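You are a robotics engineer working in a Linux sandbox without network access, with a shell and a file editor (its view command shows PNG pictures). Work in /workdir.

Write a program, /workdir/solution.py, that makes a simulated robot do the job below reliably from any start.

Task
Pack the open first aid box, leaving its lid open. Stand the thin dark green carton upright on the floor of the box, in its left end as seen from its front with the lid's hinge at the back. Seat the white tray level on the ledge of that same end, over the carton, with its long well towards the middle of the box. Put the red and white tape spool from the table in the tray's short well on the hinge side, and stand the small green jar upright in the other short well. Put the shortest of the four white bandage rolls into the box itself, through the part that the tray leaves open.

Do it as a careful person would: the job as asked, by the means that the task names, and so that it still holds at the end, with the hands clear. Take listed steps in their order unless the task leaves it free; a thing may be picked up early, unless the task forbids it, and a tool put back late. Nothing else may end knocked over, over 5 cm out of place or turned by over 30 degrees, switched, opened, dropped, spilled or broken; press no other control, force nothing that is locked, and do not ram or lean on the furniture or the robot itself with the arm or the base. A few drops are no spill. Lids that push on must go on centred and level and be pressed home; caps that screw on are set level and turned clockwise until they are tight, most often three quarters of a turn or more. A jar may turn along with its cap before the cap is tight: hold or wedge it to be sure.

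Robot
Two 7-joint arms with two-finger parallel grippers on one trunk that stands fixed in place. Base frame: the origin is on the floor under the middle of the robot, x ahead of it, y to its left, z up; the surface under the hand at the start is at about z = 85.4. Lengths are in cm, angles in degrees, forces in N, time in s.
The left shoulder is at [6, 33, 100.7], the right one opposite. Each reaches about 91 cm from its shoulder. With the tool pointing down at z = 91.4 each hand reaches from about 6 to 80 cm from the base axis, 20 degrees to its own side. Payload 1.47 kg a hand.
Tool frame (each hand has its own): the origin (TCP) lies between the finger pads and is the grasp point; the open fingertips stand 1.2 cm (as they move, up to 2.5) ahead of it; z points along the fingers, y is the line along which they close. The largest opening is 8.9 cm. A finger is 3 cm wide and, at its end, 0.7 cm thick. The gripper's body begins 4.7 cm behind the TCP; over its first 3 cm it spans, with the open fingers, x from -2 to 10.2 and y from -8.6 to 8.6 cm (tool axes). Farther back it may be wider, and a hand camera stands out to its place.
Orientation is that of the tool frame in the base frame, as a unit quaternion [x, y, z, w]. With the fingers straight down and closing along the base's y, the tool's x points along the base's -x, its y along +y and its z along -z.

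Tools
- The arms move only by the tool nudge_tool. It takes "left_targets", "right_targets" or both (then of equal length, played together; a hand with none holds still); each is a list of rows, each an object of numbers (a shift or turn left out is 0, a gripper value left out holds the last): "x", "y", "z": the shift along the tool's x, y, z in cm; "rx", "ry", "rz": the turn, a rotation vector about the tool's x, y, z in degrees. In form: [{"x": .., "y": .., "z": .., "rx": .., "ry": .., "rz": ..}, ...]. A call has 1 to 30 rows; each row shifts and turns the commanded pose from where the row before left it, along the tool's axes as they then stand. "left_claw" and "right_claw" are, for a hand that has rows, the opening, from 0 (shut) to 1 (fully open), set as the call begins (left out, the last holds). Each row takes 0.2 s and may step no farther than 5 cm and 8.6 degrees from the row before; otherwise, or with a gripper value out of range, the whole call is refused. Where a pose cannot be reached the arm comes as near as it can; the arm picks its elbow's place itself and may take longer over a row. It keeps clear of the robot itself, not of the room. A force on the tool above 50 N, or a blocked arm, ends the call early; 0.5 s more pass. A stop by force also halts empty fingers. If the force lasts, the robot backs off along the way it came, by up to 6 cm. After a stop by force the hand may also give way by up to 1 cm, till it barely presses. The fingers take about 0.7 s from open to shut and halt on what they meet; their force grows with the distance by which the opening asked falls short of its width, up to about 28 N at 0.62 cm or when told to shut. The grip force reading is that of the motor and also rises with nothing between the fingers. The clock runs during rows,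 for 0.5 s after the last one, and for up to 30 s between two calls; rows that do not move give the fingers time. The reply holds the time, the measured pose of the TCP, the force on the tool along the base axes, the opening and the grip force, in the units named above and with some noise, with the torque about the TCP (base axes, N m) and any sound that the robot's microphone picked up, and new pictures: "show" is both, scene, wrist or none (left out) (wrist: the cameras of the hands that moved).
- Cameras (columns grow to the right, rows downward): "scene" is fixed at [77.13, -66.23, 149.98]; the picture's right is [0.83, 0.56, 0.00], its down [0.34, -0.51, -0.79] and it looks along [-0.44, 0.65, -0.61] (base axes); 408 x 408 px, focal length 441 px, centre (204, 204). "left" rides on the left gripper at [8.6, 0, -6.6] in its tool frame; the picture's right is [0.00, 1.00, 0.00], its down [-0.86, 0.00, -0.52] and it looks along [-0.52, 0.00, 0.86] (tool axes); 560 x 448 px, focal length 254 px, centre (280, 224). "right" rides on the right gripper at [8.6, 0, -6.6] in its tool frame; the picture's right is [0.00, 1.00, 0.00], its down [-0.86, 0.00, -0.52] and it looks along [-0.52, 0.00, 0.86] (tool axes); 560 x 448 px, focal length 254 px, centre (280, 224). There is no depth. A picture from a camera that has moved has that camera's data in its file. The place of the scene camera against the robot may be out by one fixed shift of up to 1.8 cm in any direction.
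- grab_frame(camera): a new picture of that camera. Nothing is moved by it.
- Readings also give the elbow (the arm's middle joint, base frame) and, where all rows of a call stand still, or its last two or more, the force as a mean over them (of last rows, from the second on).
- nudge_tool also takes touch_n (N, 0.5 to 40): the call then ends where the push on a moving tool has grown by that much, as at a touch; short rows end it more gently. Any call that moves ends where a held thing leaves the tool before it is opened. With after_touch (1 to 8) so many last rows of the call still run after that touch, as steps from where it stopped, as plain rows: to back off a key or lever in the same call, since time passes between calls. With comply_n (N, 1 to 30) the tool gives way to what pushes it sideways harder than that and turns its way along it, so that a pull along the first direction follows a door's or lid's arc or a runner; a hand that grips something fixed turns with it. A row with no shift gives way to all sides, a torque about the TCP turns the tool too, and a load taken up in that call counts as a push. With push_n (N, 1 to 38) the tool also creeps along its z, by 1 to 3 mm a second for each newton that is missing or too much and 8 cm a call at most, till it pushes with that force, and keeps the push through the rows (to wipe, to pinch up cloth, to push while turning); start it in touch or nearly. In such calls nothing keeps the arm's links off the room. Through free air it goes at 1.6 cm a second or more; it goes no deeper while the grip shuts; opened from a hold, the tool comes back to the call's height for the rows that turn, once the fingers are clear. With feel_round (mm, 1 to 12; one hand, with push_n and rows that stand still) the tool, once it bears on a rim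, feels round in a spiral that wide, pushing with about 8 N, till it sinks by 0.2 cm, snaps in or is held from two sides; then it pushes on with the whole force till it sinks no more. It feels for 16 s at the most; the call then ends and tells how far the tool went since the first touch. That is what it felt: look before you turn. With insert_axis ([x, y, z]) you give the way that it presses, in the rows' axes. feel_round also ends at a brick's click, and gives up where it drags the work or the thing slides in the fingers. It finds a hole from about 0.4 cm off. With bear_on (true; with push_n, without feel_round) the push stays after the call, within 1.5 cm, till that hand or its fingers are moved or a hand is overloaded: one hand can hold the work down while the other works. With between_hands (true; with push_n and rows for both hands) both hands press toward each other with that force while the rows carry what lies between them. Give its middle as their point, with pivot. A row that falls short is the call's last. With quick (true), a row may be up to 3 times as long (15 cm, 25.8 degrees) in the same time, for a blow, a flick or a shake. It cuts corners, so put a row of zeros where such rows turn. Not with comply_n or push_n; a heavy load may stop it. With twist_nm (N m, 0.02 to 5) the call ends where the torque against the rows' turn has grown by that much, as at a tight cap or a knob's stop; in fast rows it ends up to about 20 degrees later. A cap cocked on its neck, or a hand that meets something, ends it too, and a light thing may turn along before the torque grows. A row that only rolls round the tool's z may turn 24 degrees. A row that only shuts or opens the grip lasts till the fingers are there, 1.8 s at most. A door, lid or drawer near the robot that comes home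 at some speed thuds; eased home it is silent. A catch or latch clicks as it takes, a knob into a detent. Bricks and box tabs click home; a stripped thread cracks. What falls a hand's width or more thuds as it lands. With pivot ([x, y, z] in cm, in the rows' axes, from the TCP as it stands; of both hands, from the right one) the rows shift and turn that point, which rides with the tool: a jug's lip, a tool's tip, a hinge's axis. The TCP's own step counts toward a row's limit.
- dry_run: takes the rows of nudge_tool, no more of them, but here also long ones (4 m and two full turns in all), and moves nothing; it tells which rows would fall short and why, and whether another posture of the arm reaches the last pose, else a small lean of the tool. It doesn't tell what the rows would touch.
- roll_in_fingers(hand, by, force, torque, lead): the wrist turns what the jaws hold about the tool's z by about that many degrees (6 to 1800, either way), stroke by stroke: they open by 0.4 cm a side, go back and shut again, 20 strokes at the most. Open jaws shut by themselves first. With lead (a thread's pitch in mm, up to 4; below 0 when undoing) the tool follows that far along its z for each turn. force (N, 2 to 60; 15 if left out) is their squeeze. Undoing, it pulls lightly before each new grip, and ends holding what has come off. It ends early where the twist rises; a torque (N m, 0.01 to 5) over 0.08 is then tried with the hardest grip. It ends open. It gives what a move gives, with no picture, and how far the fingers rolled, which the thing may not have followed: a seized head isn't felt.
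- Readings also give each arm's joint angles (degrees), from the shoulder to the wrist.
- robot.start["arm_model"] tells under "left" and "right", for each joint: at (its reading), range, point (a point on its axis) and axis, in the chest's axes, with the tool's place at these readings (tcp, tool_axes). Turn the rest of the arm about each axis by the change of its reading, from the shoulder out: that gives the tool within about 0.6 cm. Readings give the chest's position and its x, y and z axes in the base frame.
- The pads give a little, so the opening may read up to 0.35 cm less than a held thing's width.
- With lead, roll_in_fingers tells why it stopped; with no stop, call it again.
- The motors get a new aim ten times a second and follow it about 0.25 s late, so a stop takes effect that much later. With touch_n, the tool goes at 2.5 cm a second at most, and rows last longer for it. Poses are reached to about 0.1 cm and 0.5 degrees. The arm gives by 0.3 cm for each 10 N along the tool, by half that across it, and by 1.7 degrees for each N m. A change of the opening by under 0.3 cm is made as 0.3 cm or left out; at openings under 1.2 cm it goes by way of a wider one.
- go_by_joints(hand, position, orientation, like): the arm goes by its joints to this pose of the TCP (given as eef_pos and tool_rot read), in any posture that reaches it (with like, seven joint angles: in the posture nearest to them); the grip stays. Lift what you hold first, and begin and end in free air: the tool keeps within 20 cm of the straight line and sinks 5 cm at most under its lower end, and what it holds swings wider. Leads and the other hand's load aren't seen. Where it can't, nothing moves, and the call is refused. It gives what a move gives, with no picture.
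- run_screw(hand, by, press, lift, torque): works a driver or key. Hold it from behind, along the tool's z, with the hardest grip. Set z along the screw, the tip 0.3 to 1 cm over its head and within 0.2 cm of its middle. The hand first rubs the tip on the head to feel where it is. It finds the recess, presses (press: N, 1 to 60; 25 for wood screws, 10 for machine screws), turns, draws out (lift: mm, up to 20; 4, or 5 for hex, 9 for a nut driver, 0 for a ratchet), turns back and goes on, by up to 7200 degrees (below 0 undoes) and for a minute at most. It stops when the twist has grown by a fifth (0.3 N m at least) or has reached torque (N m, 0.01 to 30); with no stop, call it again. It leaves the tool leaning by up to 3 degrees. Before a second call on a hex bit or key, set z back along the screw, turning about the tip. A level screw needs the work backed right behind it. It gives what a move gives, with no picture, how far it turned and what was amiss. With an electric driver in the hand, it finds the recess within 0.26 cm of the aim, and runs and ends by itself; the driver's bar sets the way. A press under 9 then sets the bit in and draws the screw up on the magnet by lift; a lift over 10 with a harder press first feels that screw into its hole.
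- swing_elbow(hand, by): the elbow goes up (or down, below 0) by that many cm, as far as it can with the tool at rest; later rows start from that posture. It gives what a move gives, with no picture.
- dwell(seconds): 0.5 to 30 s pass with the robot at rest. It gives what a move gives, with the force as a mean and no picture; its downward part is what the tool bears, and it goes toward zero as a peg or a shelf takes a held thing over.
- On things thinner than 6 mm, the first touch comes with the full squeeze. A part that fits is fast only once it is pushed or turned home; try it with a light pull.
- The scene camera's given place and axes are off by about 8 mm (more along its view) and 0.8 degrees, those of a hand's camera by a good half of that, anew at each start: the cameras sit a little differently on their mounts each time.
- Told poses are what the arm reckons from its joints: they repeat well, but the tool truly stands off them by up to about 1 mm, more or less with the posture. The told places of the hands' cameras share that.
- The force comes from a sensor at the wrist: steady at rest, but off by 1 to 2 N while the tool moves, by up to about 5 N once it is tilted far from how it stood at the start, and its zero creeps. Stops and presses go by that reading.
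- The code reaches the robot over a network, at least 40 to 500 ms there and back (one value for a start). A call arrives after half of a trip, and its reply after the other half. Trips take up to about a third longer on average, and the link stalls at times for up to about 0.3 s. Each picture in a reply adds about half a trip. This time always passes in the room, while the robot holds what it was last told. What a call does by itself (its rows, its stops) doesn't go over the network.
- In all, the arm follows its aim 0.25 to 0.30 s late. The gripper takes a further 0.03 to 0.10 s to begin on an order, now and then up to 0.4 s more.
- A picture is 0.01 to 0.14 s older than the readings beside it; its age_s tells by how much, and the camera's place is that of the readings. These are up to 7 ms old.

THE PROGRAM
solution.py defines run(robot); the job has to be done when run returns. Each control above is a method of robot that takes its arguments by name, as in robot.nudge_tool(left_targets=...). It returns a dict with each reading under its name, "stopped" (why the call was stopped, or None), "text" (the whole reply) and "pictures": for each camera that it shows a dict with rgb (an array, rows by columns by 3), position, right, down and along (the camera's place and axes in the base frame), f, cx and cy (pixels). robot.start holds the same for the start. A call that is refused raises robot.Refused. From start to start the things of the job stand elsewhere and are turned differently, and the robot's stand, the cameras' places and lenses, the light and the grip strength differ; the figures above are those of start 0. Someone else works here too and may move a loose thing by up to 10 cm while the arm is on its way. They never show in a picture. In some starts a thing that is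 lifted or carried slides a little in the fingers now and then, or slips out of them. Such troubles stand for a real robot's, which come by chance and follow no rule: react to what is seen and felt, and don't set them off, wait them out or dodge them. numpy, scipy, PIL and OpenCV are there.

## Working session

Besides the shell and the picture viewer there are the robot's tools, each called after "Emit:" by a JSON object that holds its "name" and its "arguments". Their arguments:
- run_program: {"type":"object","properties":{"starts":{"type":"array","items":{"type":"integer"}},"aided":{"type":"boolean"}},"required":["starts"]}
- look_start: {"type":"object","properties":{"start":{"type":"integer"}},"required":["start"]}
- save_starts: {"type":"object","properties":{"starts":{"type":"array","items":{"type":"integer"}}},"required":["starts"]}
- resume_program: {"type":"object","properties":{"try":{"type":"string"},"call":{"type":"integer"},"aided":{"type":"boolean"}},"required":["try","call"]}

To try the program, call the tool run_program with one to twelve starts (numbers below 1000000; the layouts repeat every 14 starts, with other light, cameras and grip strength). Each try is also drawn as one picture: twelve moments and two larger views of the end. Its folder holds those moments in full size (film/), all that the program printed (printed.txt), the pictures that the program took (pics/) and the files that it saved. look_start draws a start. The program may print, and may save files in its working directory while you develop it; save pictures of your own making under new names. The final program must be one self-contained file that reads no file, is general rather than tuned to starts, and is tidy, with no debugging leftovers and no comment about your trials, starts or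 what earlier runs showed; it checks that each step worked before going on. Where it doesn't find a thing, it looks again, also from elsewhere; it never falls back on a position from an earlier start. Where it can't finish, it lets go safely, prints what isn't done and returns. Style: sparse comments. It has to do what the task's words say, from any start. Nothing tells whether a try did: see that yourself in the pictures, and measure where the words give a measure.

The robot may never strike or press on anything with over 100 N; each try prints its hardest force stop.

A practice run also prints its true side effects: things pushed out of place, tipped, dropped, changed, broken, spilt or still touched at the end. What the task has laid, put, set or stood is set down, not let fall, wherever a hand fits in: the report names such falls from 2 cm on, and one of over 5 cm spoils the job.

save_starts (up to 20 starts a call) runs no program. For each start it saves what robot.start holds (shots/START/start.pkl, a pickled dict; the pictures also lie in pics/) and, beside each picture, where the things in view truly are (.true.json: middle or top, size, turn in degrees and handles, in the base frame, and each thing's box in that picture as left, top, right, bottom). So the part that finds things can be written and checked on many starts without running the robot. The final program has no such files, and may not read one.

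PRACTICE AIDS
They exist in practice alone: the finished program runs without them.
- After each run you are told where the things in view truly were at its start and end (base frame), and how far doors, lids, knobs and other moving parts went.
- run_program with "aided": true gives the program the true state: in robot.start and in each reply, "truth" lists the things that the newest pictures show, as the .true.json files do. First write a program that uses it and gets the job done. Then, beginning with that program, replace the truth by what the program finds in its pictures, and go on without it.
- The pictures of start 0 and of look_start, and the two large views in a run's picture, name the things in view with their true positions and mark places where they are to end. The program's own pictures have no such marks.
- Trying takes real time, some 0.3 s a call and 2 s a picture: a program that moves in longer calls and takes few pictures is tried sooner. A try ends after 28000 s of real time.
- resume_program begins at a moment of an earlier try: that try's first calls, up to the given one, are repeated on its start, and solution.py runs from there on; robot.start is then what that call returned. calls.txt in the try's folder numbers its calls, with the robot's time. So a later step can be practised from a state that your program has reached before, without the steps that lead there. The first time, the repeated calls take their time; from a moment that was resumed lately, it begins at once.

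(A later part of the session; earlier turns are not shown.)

```bash
cd /workdir/dev; cat p4_job.py
```

```text
# ---------------------------------------------------------------- scene

class Scene:
    """Where the things were last seen."""

    def __init__(self):
        self.table = 85.4
        self.things = {}
        self.spots = {}
        self.clutter = cKDTree(np.zeros((0, 3)))

    def in_box(self, name):
        return inv(self.things['box']) @ self.things[name]

    def is_over(self, name, point):
        return (abs(apply(inv(self.things[name]), point)[:2]) < SOLID[name][:, :2].max(axis=0)).all()

    def levels(self, point):
        """Heights on which a thing may rest, that under the point first."""
        tops = {name: self.things[name][2, 3] + top for name, top in
                (('tray', TRAY_FLOOR), ('blue carton', HALF['blue carton'][2]), ('box', FLOOR)) if name in self.things}
        under = [top for name, top in tops.items() if self.is_over(name, point)]
        return [max(under, default=self.table), self.table, *tops.values()]

    def hiding(self, pictures, names):
        """The pictures without what the box's walls and these things hide."""
        solids = [apply(self.things[name], SOLID[name]) for name in names if name in self.things]
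        pictures = [picture.without(solids) for picture in pictures]
        for picture in pictures:
            picture.box = self.things['box']
        return pictures

    def clearance(self, points, ignore=None):
        return min((thing_distance(name, apply(inv(pose), points)).min()
                    for name, pose in self.things.items() if name != ignore), default=np.inf)

    def follow_box(self, pictures, search=False):
        """Updates the box and its contents from the pictures; tells whether they show it."""
        box = self.things['box']
        score, pose = best_fit(self.hiding(pictures, HALF), 'box', [box], (0.3, 0.3, 0, 0, 0, 1))
        if search and score < 0.65:
            moved = find(pictures, 'box', guesses(pictures, 'box', [self.table]), least=max(score, 0.45))
            score, pose = (score, pose) if moved is None else (1, moved)
        if score > 0.4:
            for name, thing in [item for item in self.things.items() if self.is_over('box', item[1][:3, 3])]:
                self.things[name] = pose @ inv(box) @ thing
        if score > 0.4 and len(pictures) > 1:
            pictures = self.hiding(pictures, ORDER)
            pose = find(pictures, 'blue carton', guesses(pictures, 'blue carton', [self.table + FLOOR]))
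            self.things.update({} if pose is None else {'blue carton': pose})
        return score > 0.4

    def searches(self, name, pictures):
        """Yields what ever wider searches find; the last two pictures are the newest."""
        last = [self.things[name]] if name in self.things else []
        point = last[0][:3, 3] if last else np.zeros(3)
        over_box = self.is_over('box', point) and self.follow_box(pictures[-2:])
        if name in ('tray', 'roll'):
            if over_box and name == 'roll':
                for picture in self.hiding(pictures[-2:], ('tray', 'blue carton', 'jar')):
                    yield roll_on_floor(picture)
            if over_box and name == 'tray':
                yield find(self.hiding(pictures[-2:], ROUND), name, last, LOOSE)
            beside = self.hiding(pictures[-2:], ['box'])
            yield find(beside, name, guesses(beside, name, [self.table]))
            if last and name == 'tray' and len(pictures) > 2:
                pictures = self.hiding(pictures, ROUND)
                yield find(pictures, name, tumbled_tray(pictures, np.r_[point[:2], self.table + 9]), LOOSE, 0.46)
        else:
            pictures = self.hiding(pictures, ())
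            poses = [pose for pose in guesses(pictures[::-1], name, self.levels(point))
                     if pose[2, 3] < self.table + 3.2 or self.is_over('box', pose[:3, 3])]
            yield find(pictures[-2:], name, poses)
            if len(pictures) > 2:
                yield find(pictures, name, poses, LOOSE, 0.6)

    def sight(self, name, pictures):
        """Updates a thing from the pictures; tells whether they show it."""
        pose = next((pose for pose in self.searches(name, pictures) if pose is not None), None)
        if pose is not None:
            if name == 'carton' or name == 'spool' and tilt(pose) > 45:
                pose = top_by_print(self.hiding(pictures, ()), name, pose)
            self.things[name] = pose
            self.clutter = white_clutter(self.hiding(pictures[-2:], ('box', 'tray')), name, pose, self.table)
        return pose is not None

    def is_flat_in_box(self, name):
        pose = self.in_box(name)
        return name == 'carton' and beyond_ledge(pose[:3, 3]) < 0 and abs(pose[2, 1]) > 0.97 and pose[2, 3] < 2.5

    def is_packed(self, name):
        pose = self.in_box(name)
        if name == 'roll':
            return beyond_ledge(pose[:3, 3]) < 0 and pose[2, 3] < LEDGE
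        if name == 'tray':
            off = inv(TRAY_SEAT) @ pose
            return (abs(off[:3, 3]) < (0.7, 0.5, 0.45)).all() and norm(rotvec(off)) < 3.5
        if name == 'carton':
            return tilt(pose) < 10 and (abs(pose[:3, 3] - CARTON_PLACE) < (3, 3, 0.7)).all()
        pose = inv(self.things['tray']) @ self.things[name]
        return tilt(pose) < 10 and (abs(pose[:3, 3] - WELLS[name]) < (2.5, 1.6, 0.7)).all()


# ---------------------------------------------------------------- planning

Grip = namedtuple('Grip', 'width approach narrow_approach hold release')
GRIPS = {'carton': Grip(2.2, 5.5, 3.5, 1.55, 2.9), 'flat carton': Grip(6.5, 8.6, 7.25, 5.87, 7.6),
         'tray': Grip(0.28, 3.0, 2.6, 0, 2.0), 'spool': Grip(4.1, 6.5, 5.4, 3.4, 4.8),
         'jar': Grip(4.2, 7.0, 5.5, 3.4, 4.95), 'roll': Grip(2.2, 3.0, 3.0, 1.3, 2.9)}
FREE_FLOOR, ROOMIEST_PLACE = (-5.4, 0.2), (-4.25, -2.6)
WALL_HOLDS = (-1.7, 0, 0), (-1.3, 7.27, 0), (2.65, 3.6, 90), (6.22, 1.5, 90), (-5.95, 3.5, 90)
ROLL_SLOPE = 30
UP = np.array([0, 0, 1.0])


def grip_for(scene, name):
    pose = scene.things[name]
    grip = GRIPS['flat carton' if name == 'carton' and abs(pose[2, 1]) > 0.75 else name]
    return grip._replace(approach=grip.narrow_approach) if scene.is_over('box', pose[:3, 3]) else grip


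def sine(angle):
    return abs(np.sin(np.radians(angle)))


def upright_grasps(name, pose):
    x, height, yaws, pitches = {'carton': (0, 3.4, (0, 180), (0, 10, 20, -10, 30)),
                                'tray': (0, 0.7, (0, 180), (0, 10, -10, 20)),
                                'spool': (0, 0.35, range(0, 360, 15), (10, 20, 30)),
                                'jar': (0, 0.8, range(0, 360, 15), (10, 20, 30)),
                                'roll': (-0.5, 0.3, (0, 180), (ROLL_SLOPE + 10,))}[name]
    return [pose @ turn(z=yaw) @ pointing((x, 0, height + 1.5 * sine(pitch) - HALF[name][2]), 0, pitch)
            for yaw, pitch in product(yaws, pitches)]


def rescue_grasps(name, pose, grip):
    """Grasps for a thing that has fallen; taken at a slant, it can be stood up by a turn of the wrist."""
    if name == 'tray':
        return [pose @ pointing((x, side * y, 1.5 * sine(pitch) - 0.9), yaw + flip, pitch)
                for (x, y, yaw), side, flip, pitch in product(WALL_HOLDS, (1, -1), (0, 180), range(-45, 46, 15))]
    top, options = pose[:3, 2], []
    if name in ROUND:
        yaws = heading(pose[2]) + np.arange(0, 360, 180 if sine(tilt(pose)) > 0.2 else 30)
    else:
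        yaws = (90, 270) if grip.width > GRIPS['carton'].width else (0, 180)
    depths = (0, -2.2) if name == 'carton' and 0 in yaws else (0,)
    for yaw, lean, aside in product(yaws, range(-54, 55, 9), (0, 0.45, -0.45)):
        closing = (pose @ turn(z=yaw))[:3, 1]
        tool = turn(z=heading(closing) + 90) @ turn(x=180 - np.degrees(np.arcsin(closing[2]))) @ turn(y=lean)
        near_end = -np.sign(top @ tool[:3, 2]) * top
        low = np.min((SOLID[name] @ pose[2, :3]))
        tips = pose[:3, 3] + (0, 0, max(0.45 + 1.5 * sine(lean) + low, -0.5)) + aside * closing
        tips += near_end * (1, 1, 0) * max(0.7 + 1.5 * sine(90 - lean) - HALF[name][2], -0.3)
        options += [shift(*tips) @ tool @ shift(z=depth) for depth in depths]
    return options


def floor_grasps(pose):
    """Grasps for the carton when it lies flat in the box, where the open hand barely fits."""
    return [flat(*pose[:3, 3], heading(pose[:3, 0]) + yaw) @ pointing((x, 0, -0.35), skew, pitch) @ turn(x=roll)
            for yaw, x, skew, pitch, roll in product((90, -90), (0.5, 1.2, 1.9), (0, 4, -4), (2, 6), (0, 3, -3))]


def approach(pose, tool, distance=7):
    """Where the tool comes from: straight above an upright thing, and along its own axis otherwise."""
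    return shift(z=distance) @ tool if tilt(pose) < 5 else tool @ shift(z=-distance)


def goals(scene, name, in_hand, aside):
    """Poses in which the thing may be let go: aside on the table, or where it belongs."""
    facing = turn(z=-heading(np.cross(in_hand[1, :3], (0, 0, -1))))
    box = scene.things['box']
    if aside:
        pitches = [0] if name in ('tray', 'roll') else (0, 90, -90, 180)
        rests = [turn(y=pitch) @ facing for pitch in pitches if tilt(turn(y=pitch) @ facing @ inv(in_hand)) > 120]
        return [flat(*scene.spots[owner], scene.table - apply(rest, SOLID[name])[:, 2].min(), yaw) @ rest
                for rest, owner, yaw in product(rests, sorted({name, 'tray'} & set(scene.spots)), range(0, 360, 20))]
    if name == 'carton':
        return [box @ flat(*CARTON_PLACE, yaw) @ facing for yaw in (0, 20, -20, 40)]
    if name == 'tray':
        return [box @ TRAY_SEAT @ shift(0.15)]
    if name == 'roll':
        # Lowered nose first, so that the hand's knuckles and camera stay clear of the ledge and rim.
        return [box @ flat(x, y, FLOOR + 2.3, yaw) @ turn(y=ROLL_SLOPE) @ facing
                for x, y, yaw in product((7.4, 8.1, 8.6), np.arange(-3.2, 3.3, 0.4), range(-48, 49, 8))]
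    return [scene.things['tray'] @ flat(*WELLS[name], yaw) @ facing for yaw in (90, 75, 105, -90)]


def hover(scene, name, tool, in_hand):
    """The tool's pose above a place, with the load clear of the box's rim or of the things on the table."""
    height = RIM + 2 if scene.is_over('box', (tool @ in_hand)[:3, 3]) else 5
    return shift(z=scene.table + height - apply(tool @ in_hand, SOLID[name])[:, 2].min()) @ tool


def crowding(scene, name, points, way, wanted):
    """The cost of bringing these points in between the other things from that way."""
    room = scene.clearance(np.vstack([points + distance * way for distance in range(8)]), name)
    return 2 * max(wanted - room, 0) ** 2 if room > max(wanted - 1.5, -0.3) else np.inf


def tool_cost(scene, arm, name, tool, opening, above):
    cost = arm.strain(tool) + arm.strain(above) + max(140 - tilt(tool), 0) ** 2 / 200
    if cost == np.inf or tilt(tool) < 120:
        return np.inf
    points = apply(tool, hand_points(opening))
    if points[:, 2].min() < scene.table + 0.1:
        return np.inf
    cost += 4 * max(scene.table + 1 - apply(tool, HAND_BODY)[:, 2].min(), 0) ** 2
    way = (above - tool)[:3, 3]
    if unit(way)[2] < 0.99:
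        cost += crowding(scene, name, points + way, 1.5 * UP, 2.7)
    return cost + crowding(scene, name, points, unit(way), 1.5)


def plan_release(scene, arm, name, grip, in_hand, aside):
    """Cost and tool pose of the best way to set the thing down."""
    best = np.inf, None
    for goal in goals(scene, name, in_hand, aside):
        tool = goal @ inv(in_hand)
        cost = tilt(goal) / 11 + abs(arm.split(tool)[5]) / 500 if aside else 0
        if cost < best[0]:
            cost += tool_cost(scene, arm, name, tool, grip.release, hover(scene, name, tool, in_hand))
        if cost < best[0] and (name != 'tray' or aside):
            cost += crowding(scene, name, apply(goal, SOLID[name]), UP, 1.5 if aside else 0.4)
        if cost < best[0] and aside and sine(tilt(goal)) > 0.5:
            # Laid down such that the next grasp can come at a slant from its top end.
            then = pointing(goal[:3, 3] + 3 * UP, heading(-goal[:3, 2]), 45)
            cost += min(tool_cost(scene, arm, name, then, grip.approach, approach(goal, then)), 9)
        if cost < best[0]:
            best = cost, tool
    return best


def plan_grasp(scene, arms, name, aside, tried):
    """The arm and tool pose that suit both taking the thing and setting it down.

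    The first arm is preferred, and so is a grasp unlike those already tried.
    """
    pose, grip, options = scene.things[name], grip_for(scene, name), []
    grasps = rescue_grasps(name, pose, grip) if aside else upright_grasps(name, pose)
    for arm, tips in product(arms, floor_grasps(pose) if scene.is_flat_in_box(name) else grasps):
        tool = tips @ shift(z=-fingertip(grip.width))
        cost = tool_cost(scene, arm, name, tool, grip.approach, approach(pose, tool))
        if cost < np.inf:
            cost += crowding(scene, name, apply(tool, finger_parts(grip.width)[:2]).reshape(-1, 3), -tool[:3, 2], 1)
            cost += 0.5 * max(2 - scene.clutter.query(apply(tool, hand_points(grip.approach)))[0].min(), 0) ** 2
            cost += (180 - tilt(tool)) / 100 + abs(arm.split(tool)[5]) / 500 + 2 * (arm is not arms[0])
            cost += apart(tips, pose) / 5 + sum(np.allclose(inv(pose) @ tool, other, atol=0.4) for other in tried)
            options.append((cost, arm, tool))
    least, best = np.inf, None
    for cost, arm, tool in sorted(options, key=lambda option: option[0]):
        if cost < least:
            cost += plan_release(scene, arm, name, grip, inv(tool) @ pose, aside)[0]
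        if cost < least:
            least, best = cost, (arm, tool)
    return best


def plan_slide(scene, arms):
    """Arm, opening and tool poses for sliding the carton to where the hand fits round it, if it is not there.

    The fingertips press on its top. Lying flat, it goes by the middle of the free floor, turning as it slides.
    """
    pose = scene.in_box('carton')
    solid = apply(pose, SOLID['carton'])
    top = solid[solid[:, 2] > solid[:, 2].max() - 1].mean(axis=0)
    places, skew, opening, offsets = [top[:2], FREE_FLOOR], 0, 0, [0 * UP]
    if scene.is_flat_in_box('carton'):
        places, offsets = places + [ROOMIEST_PLACE], offsets + list(circle(1.5, 0, 8))
        skew, opening = (heading(pose[:3, 0]) + 45) % 90 - 45, 2.2
    if norm(places[0] - places[-1]) < 0.7 and abs(skew) < 8:
        return None
    gone = np.r_[0, np.cumsum(norm(np.diff(places, axis=0), axis=1))]
    stages = [scene.things['box'] @ flat(*place, top[2], -skew * part) for place, part in zip(places, gone / gone[-1])]
    least, best = np.inf, None
    for arm, offset, yaw, pitch in product(arms, offsets, range(0, 360, 15), (0, 10, 20)):
        tools = [stage @ pointing(offset, yaw, pitch) @ shift(1.5 * np.sign(pitch), 0, -fingertip(opening))
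                 for stage in stages]
        cost = norm(offset) / 5 + pitch / 20 if np.ptp([arm.split(tool)[5] for tool in tools]) < 90 else np.inf
< truncated lines 282-326 >
...pointing((0, 0, 0), heading(out) + twist, 15) @ shift(-8.7, 0, 6.6))
        cost = 2 * arm.strain(tool) + abs(back) / 5 + abs(twist - twists[0]) / 50
        points = apply(tool, hand_points(OPEN))
        if cost < best[0] and scene.clearance(points) > 2.5 and points[:, 2].min() > scene.table + 9:
            best = cost, tool
    return best


# ---------------------------------------------------------------- the job

ORDER = ('carton', 'tray', 'spool', 'jar', 'roll')
CLOSE_VIEWS = [((1, 2, 24), (-8, -3, 24)), ((-9, 15, 26), (-9, -15, 26)), ((-19, 0, 27), (4, 0, 30))]
WIDE_VIEWS = (0, 0, 35), (-12, 0, 33)
SIDE_VIEWS = (-9, 15, 24), (17, 0, 20), (-9, -15, 24)


class Job:
    def __init__(self, robot):
        readings = dict(robot.start)
        self.troubles = Trouble, robot.Refused
        self.arm, self.idle = Arm(robot, 'right', readings), Arm(robot, 'left', readings)
        self.scene = Scene()
        self.tried = []
        self.held = self.grip = self.in_hand = self.way_out = None

    # moving

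    def travel(self, goal, opening=None, within=0.6):
        arm = self.arm
        points = hand_points(max(arm.opening, opening or 0))
        if self.held:
            points = np.vstack([points, apply(self.in_hand, SOLID[self.held])])
        for _ in range(2):
            if arm.move(*plan_route(self.scene, arm, goal, points, self.held),
                        step=2.2 if self.held else 4, opening=opening):
                raise Trouble('the arm was stopped on its way')
            if arm.is_at(goal, within):
                return
        raise Trouble('the arm fell short')

    def withdraw(self):
        """Backs out of a grasp, and lifts the hand straight up until it has room to open."""
        if self.way_out is not None:
            self.arm.move(self.way_out, step=1.5)
            self.way_out = None
        for height in range(0, 22, 2):
            pose = shift(z=height) @ self.arm.pose
            points = apply(pose, np.vstack([hand_points(OPEN), hand_points(self.arm.opening)]))
            lowest = RIM if self.scene.things and self.scene.is_over('box', pose[:3, 3]) else 6
            if self.scene.clearance(points) > 1.5 and points[:, 2].min() > self.scene.table + lowest + 1:
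                break
        if height:
            self.arm.move(pose, step=2)

    def rest_pose(self, arm):
        return pointing((33, 40 * arm.side, self.scene.table + 29), -20 * arm.side, 0)

    def park(self):
        self.travel(self.rest_pose(self.arm), OPEN, np.inf)
        self.arm.straighten(self.rest_pose(self.arm))

    def use(self, arm):
        if arm is not self.arm:
            self.park()
            self.arm, self.idle = self.idle, self.arm

    # looking

    def look(self, point, offsets):
        """Pictures of the point, taken with the arm that gets there more easily."""
        plans = {arm: [plan_view(self.scene, arm, point, np.array(offset), (0, 45, -45)) for offset in offsets]
                 for arm in (self.arm, self.idle)}
        self.use(min(plans, key=lambda arm: sum(min(cost, 9) for cost, _ in plans[arm]) + 3 * (arm is self.idle)))
        pictures = []
        for _, tool in plans[self.arm]:
            if tool is not None:
                self.travel(tool, OPEN, np.inf)
                pictures.append(self.arm.picture())
        return pictures

    def study_box(self):
        """Finds the box and calibrates this arm's camera on it; returns the pictures."""
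        arm, scene = self.arm, self.scene
        for x, y in ((45, 12), (38, 0), (42, 28)):
            self.travel(pointing((x, y * arm.side, scene.table + 39), 0, 30), OPEN)
            pictures = [arm.picture()]
            arm.camera.gain = wood_gain(pictures[0].raw)
            score, box = best_fit(pictures, 'box', guesses(pictures, 'box', [scene.table]), (1, 1, 1, 0, 0, 3))
            if score < 0.55:
                continue
            scene.things['box'] = box
            for twist, back in ((70, 0), (0, 9), (-70, 0)):
                _, tool = plan_view(scene, arm, apply(box, (0, 0, 10)), np.array([-back, 0, 28]), [twist * arm.side])
                if tool is not None:
                    self.travel(tool, OPEN, np.inf)
                    pictures.append(arm.picture())
            box = calibrate(arm.camera, pictures, box)
            if min(support([picture], 'box', box) for picture in pictures) > 0.55:
                scene.things['box'], scene.table = box, box[2, 3]
                return pictures
        raise Trouble('the box was not found')

    def survey(self):
        for arm in (self.idle, self.arm):
            if not arm.straighten(self.rest_pose(arm)):
                arm.move(self.rest_pose(arm))
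        pictures = self.study_box()
        self.use(self.idle)
        pictures += self.study_box()
        scene = self.scene
        for name in HALF:
            views = scene.hiding(pictures, ['box'] * (name in ORDER))
            poses = guesses(views, name, [scene.table + FLOOR * (name not in ORDER)])
            pose = find(views, name, [pose for pose in poses if tilt(pose) < 5], least=0.5 if name in ORDER else 0.3)
            if pose is not None:
                scene.things[name] = pose

    def locate(self, name, first):
        """Looks where the thing was last, then from other sides, then over the whole table."""
        scene, pictures = self.scene, []
        for offsets in np.roll(CLOSE_VIEWS, -first, axis=0) if name in scene.things else ():
            pictures += self.look(scene.things[name][:3, 3], offsets)
            if pictures and scene.sight(name, pictures):
                return True
        for y, x in product((20, -5, -30), (38, 58)):
            pictures = self.look(np.array([x, y, scene.table]), WIDE_VIEWS)
            if pictures and scene.sight(name, pictures):
                return True
        return False

    def locate_box(self):
        for offsets in (WIDE_VIEWS, *CLOSE_VIEWS):
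            if self.scene.follow_box(self.look(apply(self.scene.things['box'], (0, 0, 6)), offsets), search=True):
                return
        raise Trouble('the box was not found')

    def follow(self, name, within):
        """Refines the thing's pose from where the hand is, unless the box hides it."""
        before, pictures = self.scene.things[name], self.scene.hiding([self.arm.picture()], ())
        if pictures[0].walled_off(before[:3, 3]):
            return before
        spin = 0 if name in ROUND and tilt(before) < 45 else 3
        score, pose = best_fit(pictures, name, [before], (0.3, 0.3, 0, 0, 0, spin))
        if score < 0.4 or apart(pose, before) > within:
            raise Trouble('it is no longer where it was seen')
        self.scene.things[name] = pose
        return pose

    # handling

    def pick(self, name, tool):
        arm, pose = self.arm, self.scene.things[name]
        grip, grasp = grip_for(self.scene, name), inv(pose) @ tool
        self.tried.append(grasp)
        self.travel(approach(pose, tool), grip.approach)
        tool = self.follow(name, 1.2) @ grasp
        self.way_out = approach(pose, tool, 5)
        arm.move(self.way_out, tool, step=1, touch_n=6)
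        if not arm.is_at(tool, 0.5):
            raise Trouble('the fingers met something on the way down')
        pose = self.follow(name, 0.8)
        arm.grip(grip.hold)
        self.held, self.grip, self.in_hand = name, grip, inv(grasp)
        self.in_hand[[0, 2], 3] = (inv(arm.pose) @ pose)[[0, 2], 3]
        self.in_hand[1, 3] *= name == 'tray'
        self.check_hold()
        self.way_out = None
        way = plan_lift(self.scene, name, apply(arm.pose, hand_points(arm.opening)))
        if way[:2].any() or self.scene.is_over('box', pose[:3, 3]):
            arm.move(shift(*way) @ arm.pose, step=0.8)

    def slide_carton(self):
        """Tells whether there was a way to slide it."""
        plan = plan_slide(self.scene, (self.arm, self.idle))
        if plan is None:
            return False
        arm, opening, tools = plan
        self.use(arm)
        self.travel(shift(z=7) @ tools[0], opening)
        arm.move(shift(z=1) @ tools[0], step=1, touch_n=4)
        arm.move(shift(z=-0.5) @ tools[0], step=0.1, touch_n=2.5)
        if not arm.is_at(tools[0], 1):
            raise Trouble('the fingers met something on the way down')
        pressed = shift(z=arm.pose[2, 3] - tools[0][2, 3] - 0.16)
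        arm.move(*(pressed @ tool for tool in tools), step=0.4, touch_n=15)
        self.withdraw()
        self.locate_box()
        return True

    def check_hold(self):
        if self.arm.squeeze < 3 or not self.grip.width / 2 < self.arm.opening < self.grip.width + 0.6:
            raise Slipped('it is not between the fingers')

    def review(self):
        """Checks the box, and how the tray hangs in the fingers, before going in."""
        scene, pictures = self.scene, [self.arm.picture()]
        pose = self.arm.pose @ self.in_hand
        if self.held == 'tray':
            score, seen = best_fit(pictures, 'tray', [shift(z=-z) @ pose for z in (0, 0.7, 1.4)], (0.3, 0.3, 0.7, 2, 2, 1))
            if score > 0.45:
                pose, self.in_hand = seen, inv(self.arm.pose) @ seen
        scene.things[self.held] = pose
        if not scene.follow_box(pictures):
            raise Trouble('the box is no longer where it was seen')

    def go_above(self, aside):
        scene, arm = self.scene, self.arm
        _, tool = plan_release(scene, arm, self.held, self.grip, self.in_hand, aside)
        if tool is None:
            raise Trouble('there is no way to set it down')
        above = hover(scene, self.held, tool, self.in_hand)
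        if self.held in ROUND and not aside and not scene.is_over('box', arm.pose[:3, 3]):
            # What can roll is carried low along the box's front, not across its open part.
            box = scene.things['box']
            self.travel(box @ shift(y=-16 - (inv(box) @ above)[1, 3], z=-10.5) @ inv(box) @ above)
        if not arm.is_at(above, 0.3):
            self.travel(above)
        self.check_hold()
        return above, tool

    def set_down(self, aside):
        arm = self.arm
        above, tool = self.go_above(aside)
        if not aside:
            self.review()
            above, tool = self.go_above(aside)
        arm.move(above, shift(z=1.4) @ tool, step=1, touch_n=4)
        # An early touch counts only if it is felt a second time.
        for _ in range(2):
            if arm.pose[2, 3] - tool[2, 3] > 0.4:
                arm.move(shift(z=-0.5) @ tool, step=0.17, touch_n=2.5)
        if arm.pose[2, 3] - tool[2, 3] > 1.8 and not aside:
            raise Trouble('it met something on the way down')
        self.let_go()

    def let_go(self):
        self.scene.things[self.held] = self.arm.pose @ self.in_hand
        self.held = None
        self.arm.grip(max(self.grip.release, self.arm.opening + 0.6))
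        self.withdraw()

    def recover(self, trouble):
        """Leaves the hand empty and in free air; what it still holds goes back on the table."""
        name, scene = self.held, self.scene
        if name and not isinstance(trouble, Slipped):
            try:
                self.set_down(aside=True)
            except Slipped:
                pass
        if self.held:
            level = scene.levels((self.arm.pose @ self.in_hand)[:3, 3])[0]
            self.let_go()
            scene.things[name][2, 3] = scene.table + 8 if name == 'tray' else level + HALF[name][2]
        self.withdraw()
        self.park()
        self.locate_box()

    def attempt(self, name):
        scene = self.scene
        pose = scene.things[name]
        if name in scene.spots and name == ('spool' if tilt(pose) < 5 else 'carton') and abs(pose[2, 1]) < 0.5:
            # Only the print on its side shows which way up it has landed.
            pictures = scene.hiding(self.look(pose[:3, 3], SIDE_VIEWS), ())
            pose = scene.things[name] = top_by_print(pictures, name, pose)
        scene.spots.setdefault(name, pose[:2, 3].copy())
        if scene.is_flat_in_box(name):
            if self.slide_carton():
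                return
            # It is nearly square, so either pair of edges will do for lifting it out.
            pose = scene.things[name] = pose @ turn(y=90 * (abs(scene.in_box(name)[0, 0]) < 0.7))
        # What has toppled, or cannot be taken in a way that fits into the box, is first set aside on the table.
        for aside in (False, True) if tilt(pose) < 5 else (True,):
            plan = plan_grasp(scene, (self.arm, self.idle), name, aside, self.tried)
            if plan:
                self.use(plan[0])
                self.pick(name, plan[1])
                if not aside:
                    self.tried.clear()
                return self.set_down(aside)
        if not (name == 'carton' and scene.is_over('box', pose[:3, 3]) and self.slide_carton()):
            raise Trouble('the hand cannot get at it')

    def pack(self, name, attempts=18):
        """Works on the thing until it is seen in its place."""
        missed = mistaken = 0
        for left in range(attempts, -1, -1):
            try:
                if self.arm.is_askew():
                    self.park()
                if not self.locate(name, mistaken):
                    missed += 1
                    raise Trouble('it was not found')
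                if self.scene.is_packed(name):
                    return
                if left:
                    self.attempt(name)
                mistaken = 0
            except self.troubles as trouble:
                mistaken += self.held is None
                print(f'{name}: {trouble}')
                self.recover(trouble)
            if missed > 2 or mistaken > 5:
                break
        raise Trouble(f'the {name} could not be packed')

    def finish(self):
        """Lowers what is still held until it touches, and takes the hand away."""
        try:
            if self.held:
                self.arm.move(shift(z=self.scene.table + 3 - self.arm.pose[2, 3]) @ self.arm.pose, step=0.3, touch_n=3)
                self.let_go()
            self.withdraw()
            self.park()
        except self.troubles as trouble:
            print(f'The hand could not be taken away: {trouble}')

    def run(self):
        to_do = list(ORDER)
        try:
            self.survey()
            for name in ORDER:
                self.pack(name)
                to_do.remove(name)
            pictures = self.look(self.scene.things['tray'][:3, 3], CLOSE_VIEWS[0])
            to_do = [name for name in ('tray', *ROUND)
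                     if not (self.scene.sight(name, pictures) and self.scene.is_packed(name))]
            for name in list(to_do):
                self.pack(name)
                to_do.remove(name)
        except self.troubles as trouble:
            print(f'Stopped: {trouble}')
        self.finish()
        print(f'Not packed: {", ".join(to_do)}' if to_do else 'The box is packed.')


def run(robot):
    Job(robot).run()
```

```bash
cd /workdir/dev; sed -n 278,330p p4_job.py; cat p3_arm.py; cat dbg.py; cat l.sh vv.py m2.py b.sh
```

```text
    for arm, offset, yaw, pitch in product(arms, offsets, range(0, 360, 15), (0, 10, 20)):
        tools = [stage @ pointing(offset, yaw, pitch) @ shift(1.5 * np.sign(pitch), 0, -fingertip(opening))
                 for stage in stages]
        cost = norm(offset) / 5 + pitch / 20 if np.ptp([arm.split(tool)[5] for tool in tools]) < 90 else np.inf
        for count, (tool, unfinished) in enumerate(zip(tools, (np.inf, 30, 0)), 1):
            if cost < least:
                cost += tool_cost(scene, arm, 'carton', tool, opening, shift(z=7) @ tool)
            if cost + unfinished < least:
                least, best = cost + unfinished, (arm, opening, tools[:count])
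    return best


def plan_lift(scene, name, hand):
    """A shift that frees the thing from what it leans on or lies under, so that it can go straight up."""
    points = np.vstack([hand, apply(scene.things[name], TRAY_HULL if name == 'tray' else SOLID[name])])

    def merit(way):
        stops = np.r_[np.linspace(0.4 * way, way, 4), np.linspace(way, way + 12 * UP, 13)]
        return min(scene.clearance(np.vstack([points + stop for stop in stops]), name), 1) - 0.1 * norm(way[:2])
    return max([4 * UP, *circle(0.6, 4, 8), *circle(1.5, 4, 8), *circle(3, 4, 8)], key=merit)


def plan_route(scene, arm, goal, points, load):
    """Stations of the lowest way to the goal on which these points of the tool pass over everything."""
    best = -np.inf, None
    lowest = scene.table + (2 if load else 5.5)
    for height, detour in product(np.arange(8, 40, 1.5), (0, 8)):
        stations = [shift(z=max(scene.table + height - pose[2, 3], 0)) @ pose for pose in (arm.pose, goal)]
        if detour:
            stations.insert(1, shift(-detour) @ arm.join((arm.split(stations[0]) + arm.split(stations[1])) / 2))
        path = stations[:1] + [pose for a, b in zip(stations, stations[1:]) for pose in arm.between(a, b, 2.5, 10)]
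        swept = np.vstack([apply(pose, points) for pose in path])
        room = min(scene.clearance(swept, load), swept[:, 2].min() - lowest, 2.5)
        score = room - 0.01 * (height + detour) - 1.5 * (max(map(arm.strain, path[1:])) == np.inf)
        if score > best[0]:
            best = score, stations + [goal]
        if score > 1.6:
            break
    return best[1]


def plan_view(scene, arm, point, offset, twists):
    """Cost and tool pose for looking at the point from about that offset."""
    best, out = (np.inf, None), unit((point - arm.shoulder) * (1, 1, 0))
    for back, twist in product((0, 3, -4, 6, -8, 9, 12, -14, 16, 20, 26), twists):
        ray = offset - back * out
        axis = np.cross((0, 0, 1), ray)
        tool = (shift(*point + ray) @ turn(*unit(axis) * heading((ray[2], norm(axis))))
                @ pointing((0, 0, 0), heading(out) + twist, 15) @ shift(-8.7, 0, 6.6))
        cost = 2 * arm.strain(tool) + abs(back) / 5 + abs(twist - twists[0]) / 50
        points = apply(tool, hand_points(OPEN))
        if cost < best[0] and scene.clearance(points) > 2.5 and points[:, 2].min() > scene.table + 9:
            best = cost, tool


# ---------------------------------------------------------------- arms

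class Slipped(Trouble):
    """The held thing has left the fingers."""


class Arm:
    """Moves one hand; `readings` is shared and holds the robot's newest reply."""

    def __init__(self, robot, name, readings):
        self.robot, self.name, self.readings = robot, name, readings
        self.side = 1 if name == 'left' else -1
        self.shoulder = np.add(readings['chest position'], robot.start['arm_model'][name]['point'][0])
        self.camera = Camera()

    @property
    def pose(self):
        pose = shift(*self.readings[f'{self.name}_eef_pos'])
        pose[:3, :3] = Rotation.from_quat(self.readings[f'{self.name}_tool_rot']).as_matrix()
        return pose

    @property
    def opening(self):
        return self.readings[f'{self.name}_gripper_width']

    @property
    def squeeze(self):
        return self.readings[f'{self.name}_finger_force']

    def picture(self):
        shot = self.robot.grab_frame(camera=self.name)['pictures'][self.name]
        return Picture(shot, self.camera, self.pose, self.opening)

    def split(self, pose):
        """Place, lean and the wrist's twist against the line from the shoulder."""
        axis = pose[:3, 2]
        lean = unit(np.array([axis[1], -axis[0]])) * (180 - tilt(pose))
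        yaw = heading((turn(*-lean) @ pose)[:3, 0])
        return np.r_[pose[:3, 3], lean, wrap(yaw - heading(pose[:3, 3] - self.shoulder))]

    def join(self, parts):
        yaw = parts[5] + heading(parts[:3] - self.shoulder)
        return shift(*parts[:3]) @ turn(*parts[3:5]) @ pointing((0, 0, 0), yaw, 0)

    def strain(self, pose):
        """Zero for an easy pose, growing towards the arm's limits, infinite beyond them."""
        axis = pose[:3, 2]
        flange = pose[:3, 3] - 24.7 * axis - self.shoulder
        stretch = norm(flange - 7.6 * unit(flange - axis * (flange @ axis)))
        twist = abs(self.split(pose)[5])
        across = max(-self.side * pose[1, 3] - 16, (-self.side * heading(flange) - 60) / 1.5)
        if not 19 < stretch < 63.3 or twist > 158 or across > 8 or norm(pose[:2, 3] - self.shoulder[:2]) < 18:
            return np.inf
        return max(stretch - 59, 25 - stretch, across, 0) ** 2 / 12 + max(twist - 90, 0) ** 2 / 1800

    def between(self, start, end, step, swing=7.0):
        ends, count = (self.split(start), self.split(end)), 1
        while True:
            path = [self.join(parts) for parts in np.linspace(*ends, count + 1)]
            excess = max(max(apart(a, b) / step, norm(rotvec(inv(a) @ b)) / swing) for a, b in zip(path, path[1:]))
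            excess = max(excess, abs(ends[1][5] - ends[0][5]) / count / 20)
            if excess <= 1 or count > 300:
                return path[1:]
            count = int(count * excess) + 1

    def nudge(self, rows, opening=None, **options):
        if opening is not None:
            options[f'{self.name}_claw'] = float(np.clip(opening / OPEN, 0, 1))
        reply = self.robot.nudge_tool(**{f'{self.name}_targets': rows}, **options)
        self.readings.update(reply)
        if reply['stopped'] and 'left the tool' in reply['stopped']:
            raise Slipped('it slipped out of the fingers')
        return reply['stopped']

    def move(self, *stations, step=4.0, opening=None, **options):
        """Goes through the stations in straight lines; tells whether something stopped the hand."""
        path = [self.pose]
        for station in stations:
            if station is stations[-1] or not np.allclose(path[-1], station, atol=0.01):
                path += self.between(path[-1], station, step)
        steps = [inv(a) @ b for a, b in zip(path, path[1:])] + [np.eye(4)]
        rows = [dict(zip(('x', 'y', 'z', 'rx', 'ry', 'rz'), map(float, np.r_[s[:3, 3], rotvec(s)]))) for s in steps]
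        return any(self.nudge(rows[i:i + 30], opening, **options) for i in range(0, len(rows), 30))

    def grip(self, opening):
        self.nudge([{'z': 0.0}] * 3, opening)

    def is_at(self, pose, within=0.6):
        return apart(self.pose, pose) < within and norm(rotvec(inv(pose) @ self.pose)) < 5 * within

    def is_askew(self):
        return abs(self.readings[f'{self.name}_joint angles'][2]) > 65

    def straighten(self, pose):
        """Goes to a pose in free air with the elbow up; tells whether the robot took the order."""
        azimuth, twist = heading(pose[:3, 3] - self.shoulder), self.split(pose)[5]
        try:
            self.readings.update(self.robot.go_by_joints(
                hand=self.name, position=pose[:3, 3].tolist(),
                orientation=Rotation.from_matrix(pose[:3, :3]).as_quat().tolist(),
                like=[float(-self.side * azimuth), 0, 0, 90, 0, 80, float(self.side * twist)]))
        except self.robot.Refused:
            return False
        return True


import pickle, time as _time, traceback
_LOG=[]
_pic=Arm.picture
def _picture(self):
    r=self.robot.grab_frame(camera=self.name)
    p=Picture(r['pictures'][self.name], self.camera, self.pose, self.opening)
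    fn=[f.name for f in traceback.extract_stack()[:-1] if f.name[0] not in '_<' and f.name!='w'][-2:]
    _LOG.append(dict(tag=' '.join(fn),hand=self.name,shot=r['pictures'][self.name],tool=self.pose,opening=self.opening,mount=self.camera.mount.copy(),gain=self.camera.gain,things={k:v.copy() for k,v in _J.scene.things.items()},table=_J.scene.table,truth=r.get('truth'),time=r.get('time')))
    return p
Arm.picture=_picture
def _f(T): return f'{np.round(T[:3,3],2).tolist()} yaw {heading(T[:3,0]):.1f} tilt {tilt(T):.1f}'
def _wrap(cls,name,show):
    f=getattr(cls,name)
    def w(self,*a,**k):
        t=_time.process_time(); r=f(self,*a,**k)
        print(f"[{_J.arm.readings['time']:.0f}s p{len(_LOG)} cpu{_time.process_time()-t:.1f}] {name}",show(self,r,*a),file=_OUT,flush=True); return r
    setattr(cls,name,w)
_wrap(Scene,'sight',lambda s,r,n,p:(n,len(p),r and _f(s.things[n])))
_wrap(Job,'study_box',lambda s,r:(s.arm.name,len(r),_f(s.scene.things['box'])))
_wrap(Job,'survey',lambda s,r:list(s.scene.things))
_wrap(Job,'follow',lambda s,r,n,w:(n,_f(r)))
_wrap(Job,'pick',lambda s,r,n,t:(n,s.arm.name,_f(t),s.arm.opening,s.arm.squeeze))
_wrap(Job,'review',lambda s,r:(_f(s.scene.things['box']),np.round(s.in_hand[:3,3],2).tolist()))
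_wrap(Job,'go_above',lambda s,r,aside:(aside,_f(r[1])))
_lg=Job.let_go
def _let(self):
    print('   let go',self.held,_f(self.arm.pose),file=_OUT,flush=True); _lg(self)
Job.let_go=_let
_nu=Arm.nudge
def _nudge(self,rows,opening=None,**o):
    f0=self.readings[self.name+'_ft_force']
    try: return _nu(self,rows,opening,**o)
    finally:
        if self.readings['stopped']: print('   STOP',self.readings['stopped'][:40],_J.held,_f(self.pose),f0,self.readings[self.name+'_ft_force'],self.readings[self.name+'_torque'],file=_OUT,flush=True)
Arm.nudge=_nudge
def run(robot):
    global _J,_OUT
    _OUT=open('dbg.txt','w'); _J=Job(robot)
    try:
        if '_prelude' in globals(): _prelude(_J)
        _J.run()
    finally: pickle.dump(_LOG,open('log2.pkl','wb')); print('time',_J.arm.readings['time'])
_tb=top_by_print
def top_by_print(pictures,name,pose):
    r=_tb(pictures,name,pose); print(f'   print p{len(_LOG)}',name,len(pictures),_f(r),file=_OUT,flush=True); return r
grep -v "print p\|follow\|go_above\|review\|let go" /workdir/runs/$1/dbg.txt | sed -n "$2p" | sed 's/stopped in row//; s/ hand): the forc.\?.\? / /' | cut -c1-130
import os; os.environ['OMP_NUM_THREADS']='1'
from common import *
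import time,sys
for f_ in('p1_geom','p2_vision','p3_arm','p4_job'): exec(compile(open(f'/workdir/dev/{f_}.py').read(),f'/workdir/dev/{f_}.py','exec'))
np.set_printoptions(precision=2,suppress=True,linewidth=220); cv2.setNumThreads(1)
NAMES={'dark green carton':'carton','white tray':'tray','tape spool':'spool','green balm jar':'jar','short bandage roll':'roll','light blue carton':'blue carton'}
def poses(r):
    P={}
    for t in r['truth']:
        if t['name']=='first aid box': P['box']=flat(*t['centre'][:2],t['foot_top_z'][0],t['yaw'])@shift(y=-.3)
        n=NAMES.get(t['name'])
        if n=='roll':
            c=np.array(t['corners'])[:,:2]; d=np.linalg.svd(c-c.mean(0))[2][0]; P[n]=flat(*t['centre'],heading(d))
        elif n: P[n]=flat(*t['centre'],t['yaw']+90*(n=='carton'))@shift(z=.2*(n=='jar'))
    return P
RUNS=sorted(glob.glob('/workdir/runs/00[89]_*'))
def loadrun(d,cal=True):
    L=pickle.load(open(d+'/log.pkl','rb')); C={'left':Camera(),'right':Camera()}; out=[]; P=poses(L[0][1])
    for t,r in L[1:]:
        (h,s),=r['pictures'].items()
        T=shift(*r[h+'_eef_pos']); T[:3,:3]=Rotation.from_quat(r[h+'_tool_rot']).as_matrix()
        p=Picture(s,C[h],T,r[h+'_gripper_width']); p.tag=t; p.hand=h; P={**P,**poses(r)}; p.P=P; p.seen=poses(r); out.append(p)
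        if C[h].gain is None: C[h].gain=wood_gain(p.raw)
    if cal and os.path.exists(d+'/cal.pkl'):
        m,B=pickle.load(open(d+'/cal.pkl','rb'))
        for h in C: C[h].mount=m[h]
        for p in out: p.B=B; p.mask_hand()
    return out,C
def err(T,G):
    D=inv(G)@T; return np.r_[D[:3,3],rotvec(D)]
def draw(p,things,k=1,crop=None):
    im=np.clip(p.raw*p.camera.gain*200,0,255).astype('u1'); im[p.free==0]=im[p.free==0]//2+np.array([40,0,40],'u1')
    im=cv2.resize(im,None,fx=k,fy=k,interpolation=cv2.INTER_CUBIC)
    for n,T in things:
        if T is None: continue
        for (pts,_),_,_ in edges_of(n,(inv(T)@p.pose)[:3,3]):
            for u in (p.project(apply(T,pts))+.5)*k: cv2.circle(im,tuple(np.clip(u,-9,9999).astype(int)),0 if k<2 else 1,(255,0,255),-1)
    if crop:
        c=(p.project(crop[0][:3,3])+.5)*k; im=cv2.getRectSubPix(im,(crop[1],crop[1]),tuple(map(float,c.round()+.5)))
    return im
def load2(d):
    if not os.path.isdir(d): d=sorted(glob.glob(f'/workdir/runs/{d}'))[-1]
    out=[]; P={}
    for e in pickle.load(open(d+'/log2.pkl','rb')):
        c=Camera(); c.mount=e['mount']; p=Picture(e['shot'],c,e['tool'],e['opening']); c.gain=wood_gain(p.raw) if e['gain'] is None else e['gain']
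        p.tag,p.hand,p.things,p.table,p.time=e['tag'],e['hand'],e['things'],e['table'],e['time']
        if e['truth']: P={**P,**poses(e)}
        p.P=P; p.truth=e['truth']; out.append(p)
    return out
def scene_of(p):
    s=Scene(); s.table=p.table; s.things=dict(p.things); return s
def true_tray(ps):
    for p in ps:
        t={t['name']:t for t in p.truth or []}
        if all(k in t for k in('white tray',"tray's back well","tray's front well")):
            c=np.array(t['white tray']['centre']); W=np.array([t[k].get('centre',t[k].get('top')) for k in("tray's back well","tray's front well")])-c
            T=shift(*c); T[:3,:3]=Rotation.align_vectors(W,[(-1.6,3.5,-1.27),(-1.6,-3.5,-1.27)])[0].as_matrix(); return T
def after_drop(d,name):
    import re
    L=open(d+'/dbg.txt').read().split('let go '+name)[1]; k=int(re.search(r'p(\d+) \S+ sight',L)[1]); return k-2
from vv import *
ps=load2(sys.argv[1]); ks=eval('np.r_['+sys.argv[2]+']')
mont([lab(draw(ps[k],ps[k].things.items() if len(sys.argv)<6 else []),f'{k} {ps[k].tag}') for k in ks],int(sys.argv[3]) if len(sys.argv)>3 else 2,'v/a.png',float(sys.argv[4]) if len(sys.argv)>4 else 1)
cd /workdir/dev; cat p1_geom.py p2_vision.py p3_arm.py p4_job.py "$@" > ../solution.py; python -m pyflakes ../solution.py 2>/dev/null; python -c "import sys; sys.path.insert(0,'/workdir'); import solution"
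```

```bash
cd /workdir/dev; sh l.sh 023_start81 1,400 | cut -c1-170
```

```text
[37s p8 cpu2.6] study_box ('right', 4, '[57.31, 2.84, 85.74] yaw -85.9 tilt 0.0')
[61s p12 cpu1.0] study_box ('left', 4, '[57.38, 2.82, 85.09] yaw -87.1 tilt 0.0')
[61s p12 cpu10.9] survey ['box', 'carton', 'tray', 'spool', 'jar', 'roll', 'blue carton']
[82s p14 cpu0.4] sight ('carton', 2, '[34.14, 19.57, 88.17] yaw -37.2 tilt 0.0')
[92s p16 cpu0.2] pick ('carton', 'left', '[34.14, 19.57, 90.98] yaw -37.2 tilt 180.0', 2.17, 16.7)
   STOP  12 (left carton [57.08, 9.0, 91.35] yaw -67.0 tilt 179.6 [0.2, -0.1, 0.0] [0.3, 0.1, 0.6] [-0.03, 0.02, 0.01]
[116s p19 cpu1.7] sight ('carton', 2, '[57.14, 9.01, 88.47] yaw 112.8 tilt 0.0')
[124s p21 cpu0.9] sight ('tray', 2, '[36.96, 6.14, 86.66] yaw -157.4 tilt 0.0')
[135s p23 cpu0.2] pick ('tray', 'left', '[36.96, 6.14, 88.23] yaw -157.4 tilt 180.0', 0.28, 24.7)
   STOP  6 (left hand): the held t tray [36.99, 6.12, 100.23] yaw -157.2 tilt 179.7 [0.0, 0.0, 0.3] [0.2, 0.0, 0.1] [0.01, 0.03, 0
[159s p27 cpu0.7] sight ('tray', 2, '[36.85, 6.38, 86.66] yaw -157.4 tilt 0.0')
[170s p29 cpu0.2] pick ('tray', 'left', '[36.85, 6.38, 88.23] yaw -157.4 tilt 180.0', 0.28, 25.2)
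   STOP  12 (left tray [57.05, 8.85, 97.53] yaw -86.5 tilt 179.7 [0.1, 0.0, -0.2] [0.5, 0.0, 0.6] [0.05, 0.03, -0.02]
[190s p32 cpu0.3] sight ('tray', 2, '[57.11, 8.91, 95.79] yaw -86.6 tilt 0.3')
[197s p34 cpu0.2] sight ('spool', 2, '[50.3, -23.56, 86.44] yaw -2.9 tilt 0.0')
[214s p36 cpu0.2] pick ('spool', 'right', '[49.14, -23.81, 88.25] yaw 12.1 tilt 150.0', 4.13, 19.6)
   STOP  12 (right spool [59.32, 10.63, 97.7] yaw 4.1 tilt 149.7 [-0.1, 0.7, 0.3] [-0.2, 0.4, 0.9] [-0.05, 0.0, -0.04]
[247s p39 cpu0.8] sight ('spool', 2, '[61.01, 10.57, 95.87] yaw 0.2 tilt 0.0')
[253s p41 cpu0.3] sight ('jar', 2, '[38.38, -16.3, 87.79] yaw 0.7 tilt 0.0')
[263s p43 cpu0.2] pick ('jar', 'right', '[38.03, -16.51, 88.48] yaw 30.7 tilt 170.0', 4.27, 23.2)
   STOP  6 (right jar [52.56, 9.72, 98.76] yaw 5.1 tilt 169.9 [-0.1, -0.1, -0.6] [0.0, 0.5, 0.1] [-0.02, 0.0, 0.0]
   STOP  3 (right jar [52.56, 9.71, 98.76] yaw 5.1 tilt 169.9 [0.0, 0.5, 0.1] [0.0, 0.2, 0.6] [-0.01, -0.01, 0.0]
[286s p46 cpu1.4] sight ('jar', 2, '[53.41, 9.62, 97.22] yaw 0.6 tilt 0.0')
[293s p48 cpu0.3] sight ('roll', 2, '[64.22, -21.94, 86.34] yaw 2.4 tilt 0.0')
[303s p50 cpu0.2] pick ('roll', 'right', '[62.12, -22.03, 88.26] yaw 2.4 tilt 140.0', 1.65, 9.1)
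   STOP  12 (right roll [35.97, 4.44, 88.27] yaw 59.6 tilt 140.4 [-0.1, -0.2, -0.3] [-0.3, -0.5, 1.1] [0.09, -0.03, 0.02]
[344s p55 cpu0.4] sight ('roll', 2, '[37.37, 6.58, 86.34] yaw 65.9 tilt 0.0')
[356s p57 cpu0.2] pick ('roll', 'right', '[36.51, 4.66, 88.26] yaw 65.9 tilt 140.0', 1.61, 10.0)
   STOP  13 (right roll [57.74, -5.02, 90.18] yaw -86.2 tilt 169.8 [0.0, -0.3, 0.5] [0.2, 0.3, 1.5] [0.1, 0.02, -0.01]
[390s p60 cpu0.3] sight ('roll', 2, False)
[396s p62 cpu0.3] sight ('roll', 4, False)
[403s p64 cpu0.4] sight ('roll', 6, '[58.19, -6.12, 86.64] yaw 100.8 tilt 0.0')
[408s p66 cpu0.8] sight ('tray', 2, False)
[408s p66 cpu0.6] sight ('spool', 2, '[61.09, 10.71, 95.87] yaw -6.7 tilt 0.0')
[408s p66 cpu1.2] sight ('jar', 2, '[53.28, 9.56, 97.22] yaw -2.4 tilt 0.0')
[416s p68 cpu0.2] sight ('tray', 2, '[57.18, 8.89, 96.37] yaw -85.5 tilt 1.8')
[428s p70 cpu0.2] pick ('tray', 'right', '[55.6, 2.51, 98.24] yaw 4.5 tilt 166.8', 0.24, 24.8)
   STOP  6 (right tray [39.44, 0.14, 89.72] yaw 39.8 tilt 165.1 [0.6, -0.4, -1.4] [0.3, -0.8, 0.6] [0.18, 0.17, 0.04]
   STOP  4 (right tray [39.4, 0.09, 89.53] yaw 39.6 tilt 165.2 [0.3, -0.8, 0.6] [-0.2, -0.2, 0.7] [0.1, 0.22, 0.04]
[446s p72 cpu0.9] sight ('tray', 2, False)
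[461s p74 cpu0.8] sight ('tray', 4, '[37.11, 6.16, 86.66] yaw -50.3 tilt 0.0')
   STOP  5 (left None [36.09, 7.31, 93.2] yaw -50.6 tilt 179.6 [0.1, -0.1, 0.2] [-0.1, 0.6, 1.7] [-0.03, 0.03, -0.04]
[487s p79 cpu0.8] sight ('tray', 2, '[37.08, 6.14, 86.66] yaw -50.4 tilt 0.0')
   STOP  4 (left None [36.47, 6.77, 93.3] yaw -50.5 tilt 165.1 [0.0, 0.1, 0.0] [0.3, -0.1, -0.2] [0.02, 0.02, -0.02]
[514s p84 cpu0.8] sight ('tray', 2, '[37.1, 6.13, 86.66] yaw -50.3 tilt 0.0')
   STOP  6 (left None [35.6, 7.89, 92.43] yaw -50.1 tilt 164.7 [0.5, 0.2, 0.2] [-0.2, 0.1, 0.5] [0.0, 0.02, -0.03]
[539s p89 cpu0.8] sight ('tray', 2, '[37.11, 6.13, 86.66] yaw -50.4 tilt 0.0')
   STOP  5 (left None [36.81, 6.47, 92.38] yaw -50.4 tilt 149.6 [0.0, 0.0, 0.0] [0.4, 0.2, 0.7] [0.01, 0.0, -0.03]
[566s p94 cpu0.7] sight ('tray', 2, '[37.11, 6.14, 86.66] yaw -50.3 tilt 0.0')
   STOP  5 (left None [35.97, 1.75, 92.41] yaw 39.3 tilt 180.0 [0.0, -0.3, -0.3] [0.4, 0.0, 0.3] [0.05, 0.02, -0.03]
[597s p99 cpu0.8] sight ('tray', 2, '[37.1, 6.1, 86.66] yaw -50.3 tilt 0.0')
   STOP  5 (left None [35.99, 1.74, 92.43] yaw -140.0 tilt 179.6 [0.1, -0.1, -0.1] [0.5, -0.5, 0.4] [0.08, 0.07, -0.03]
```

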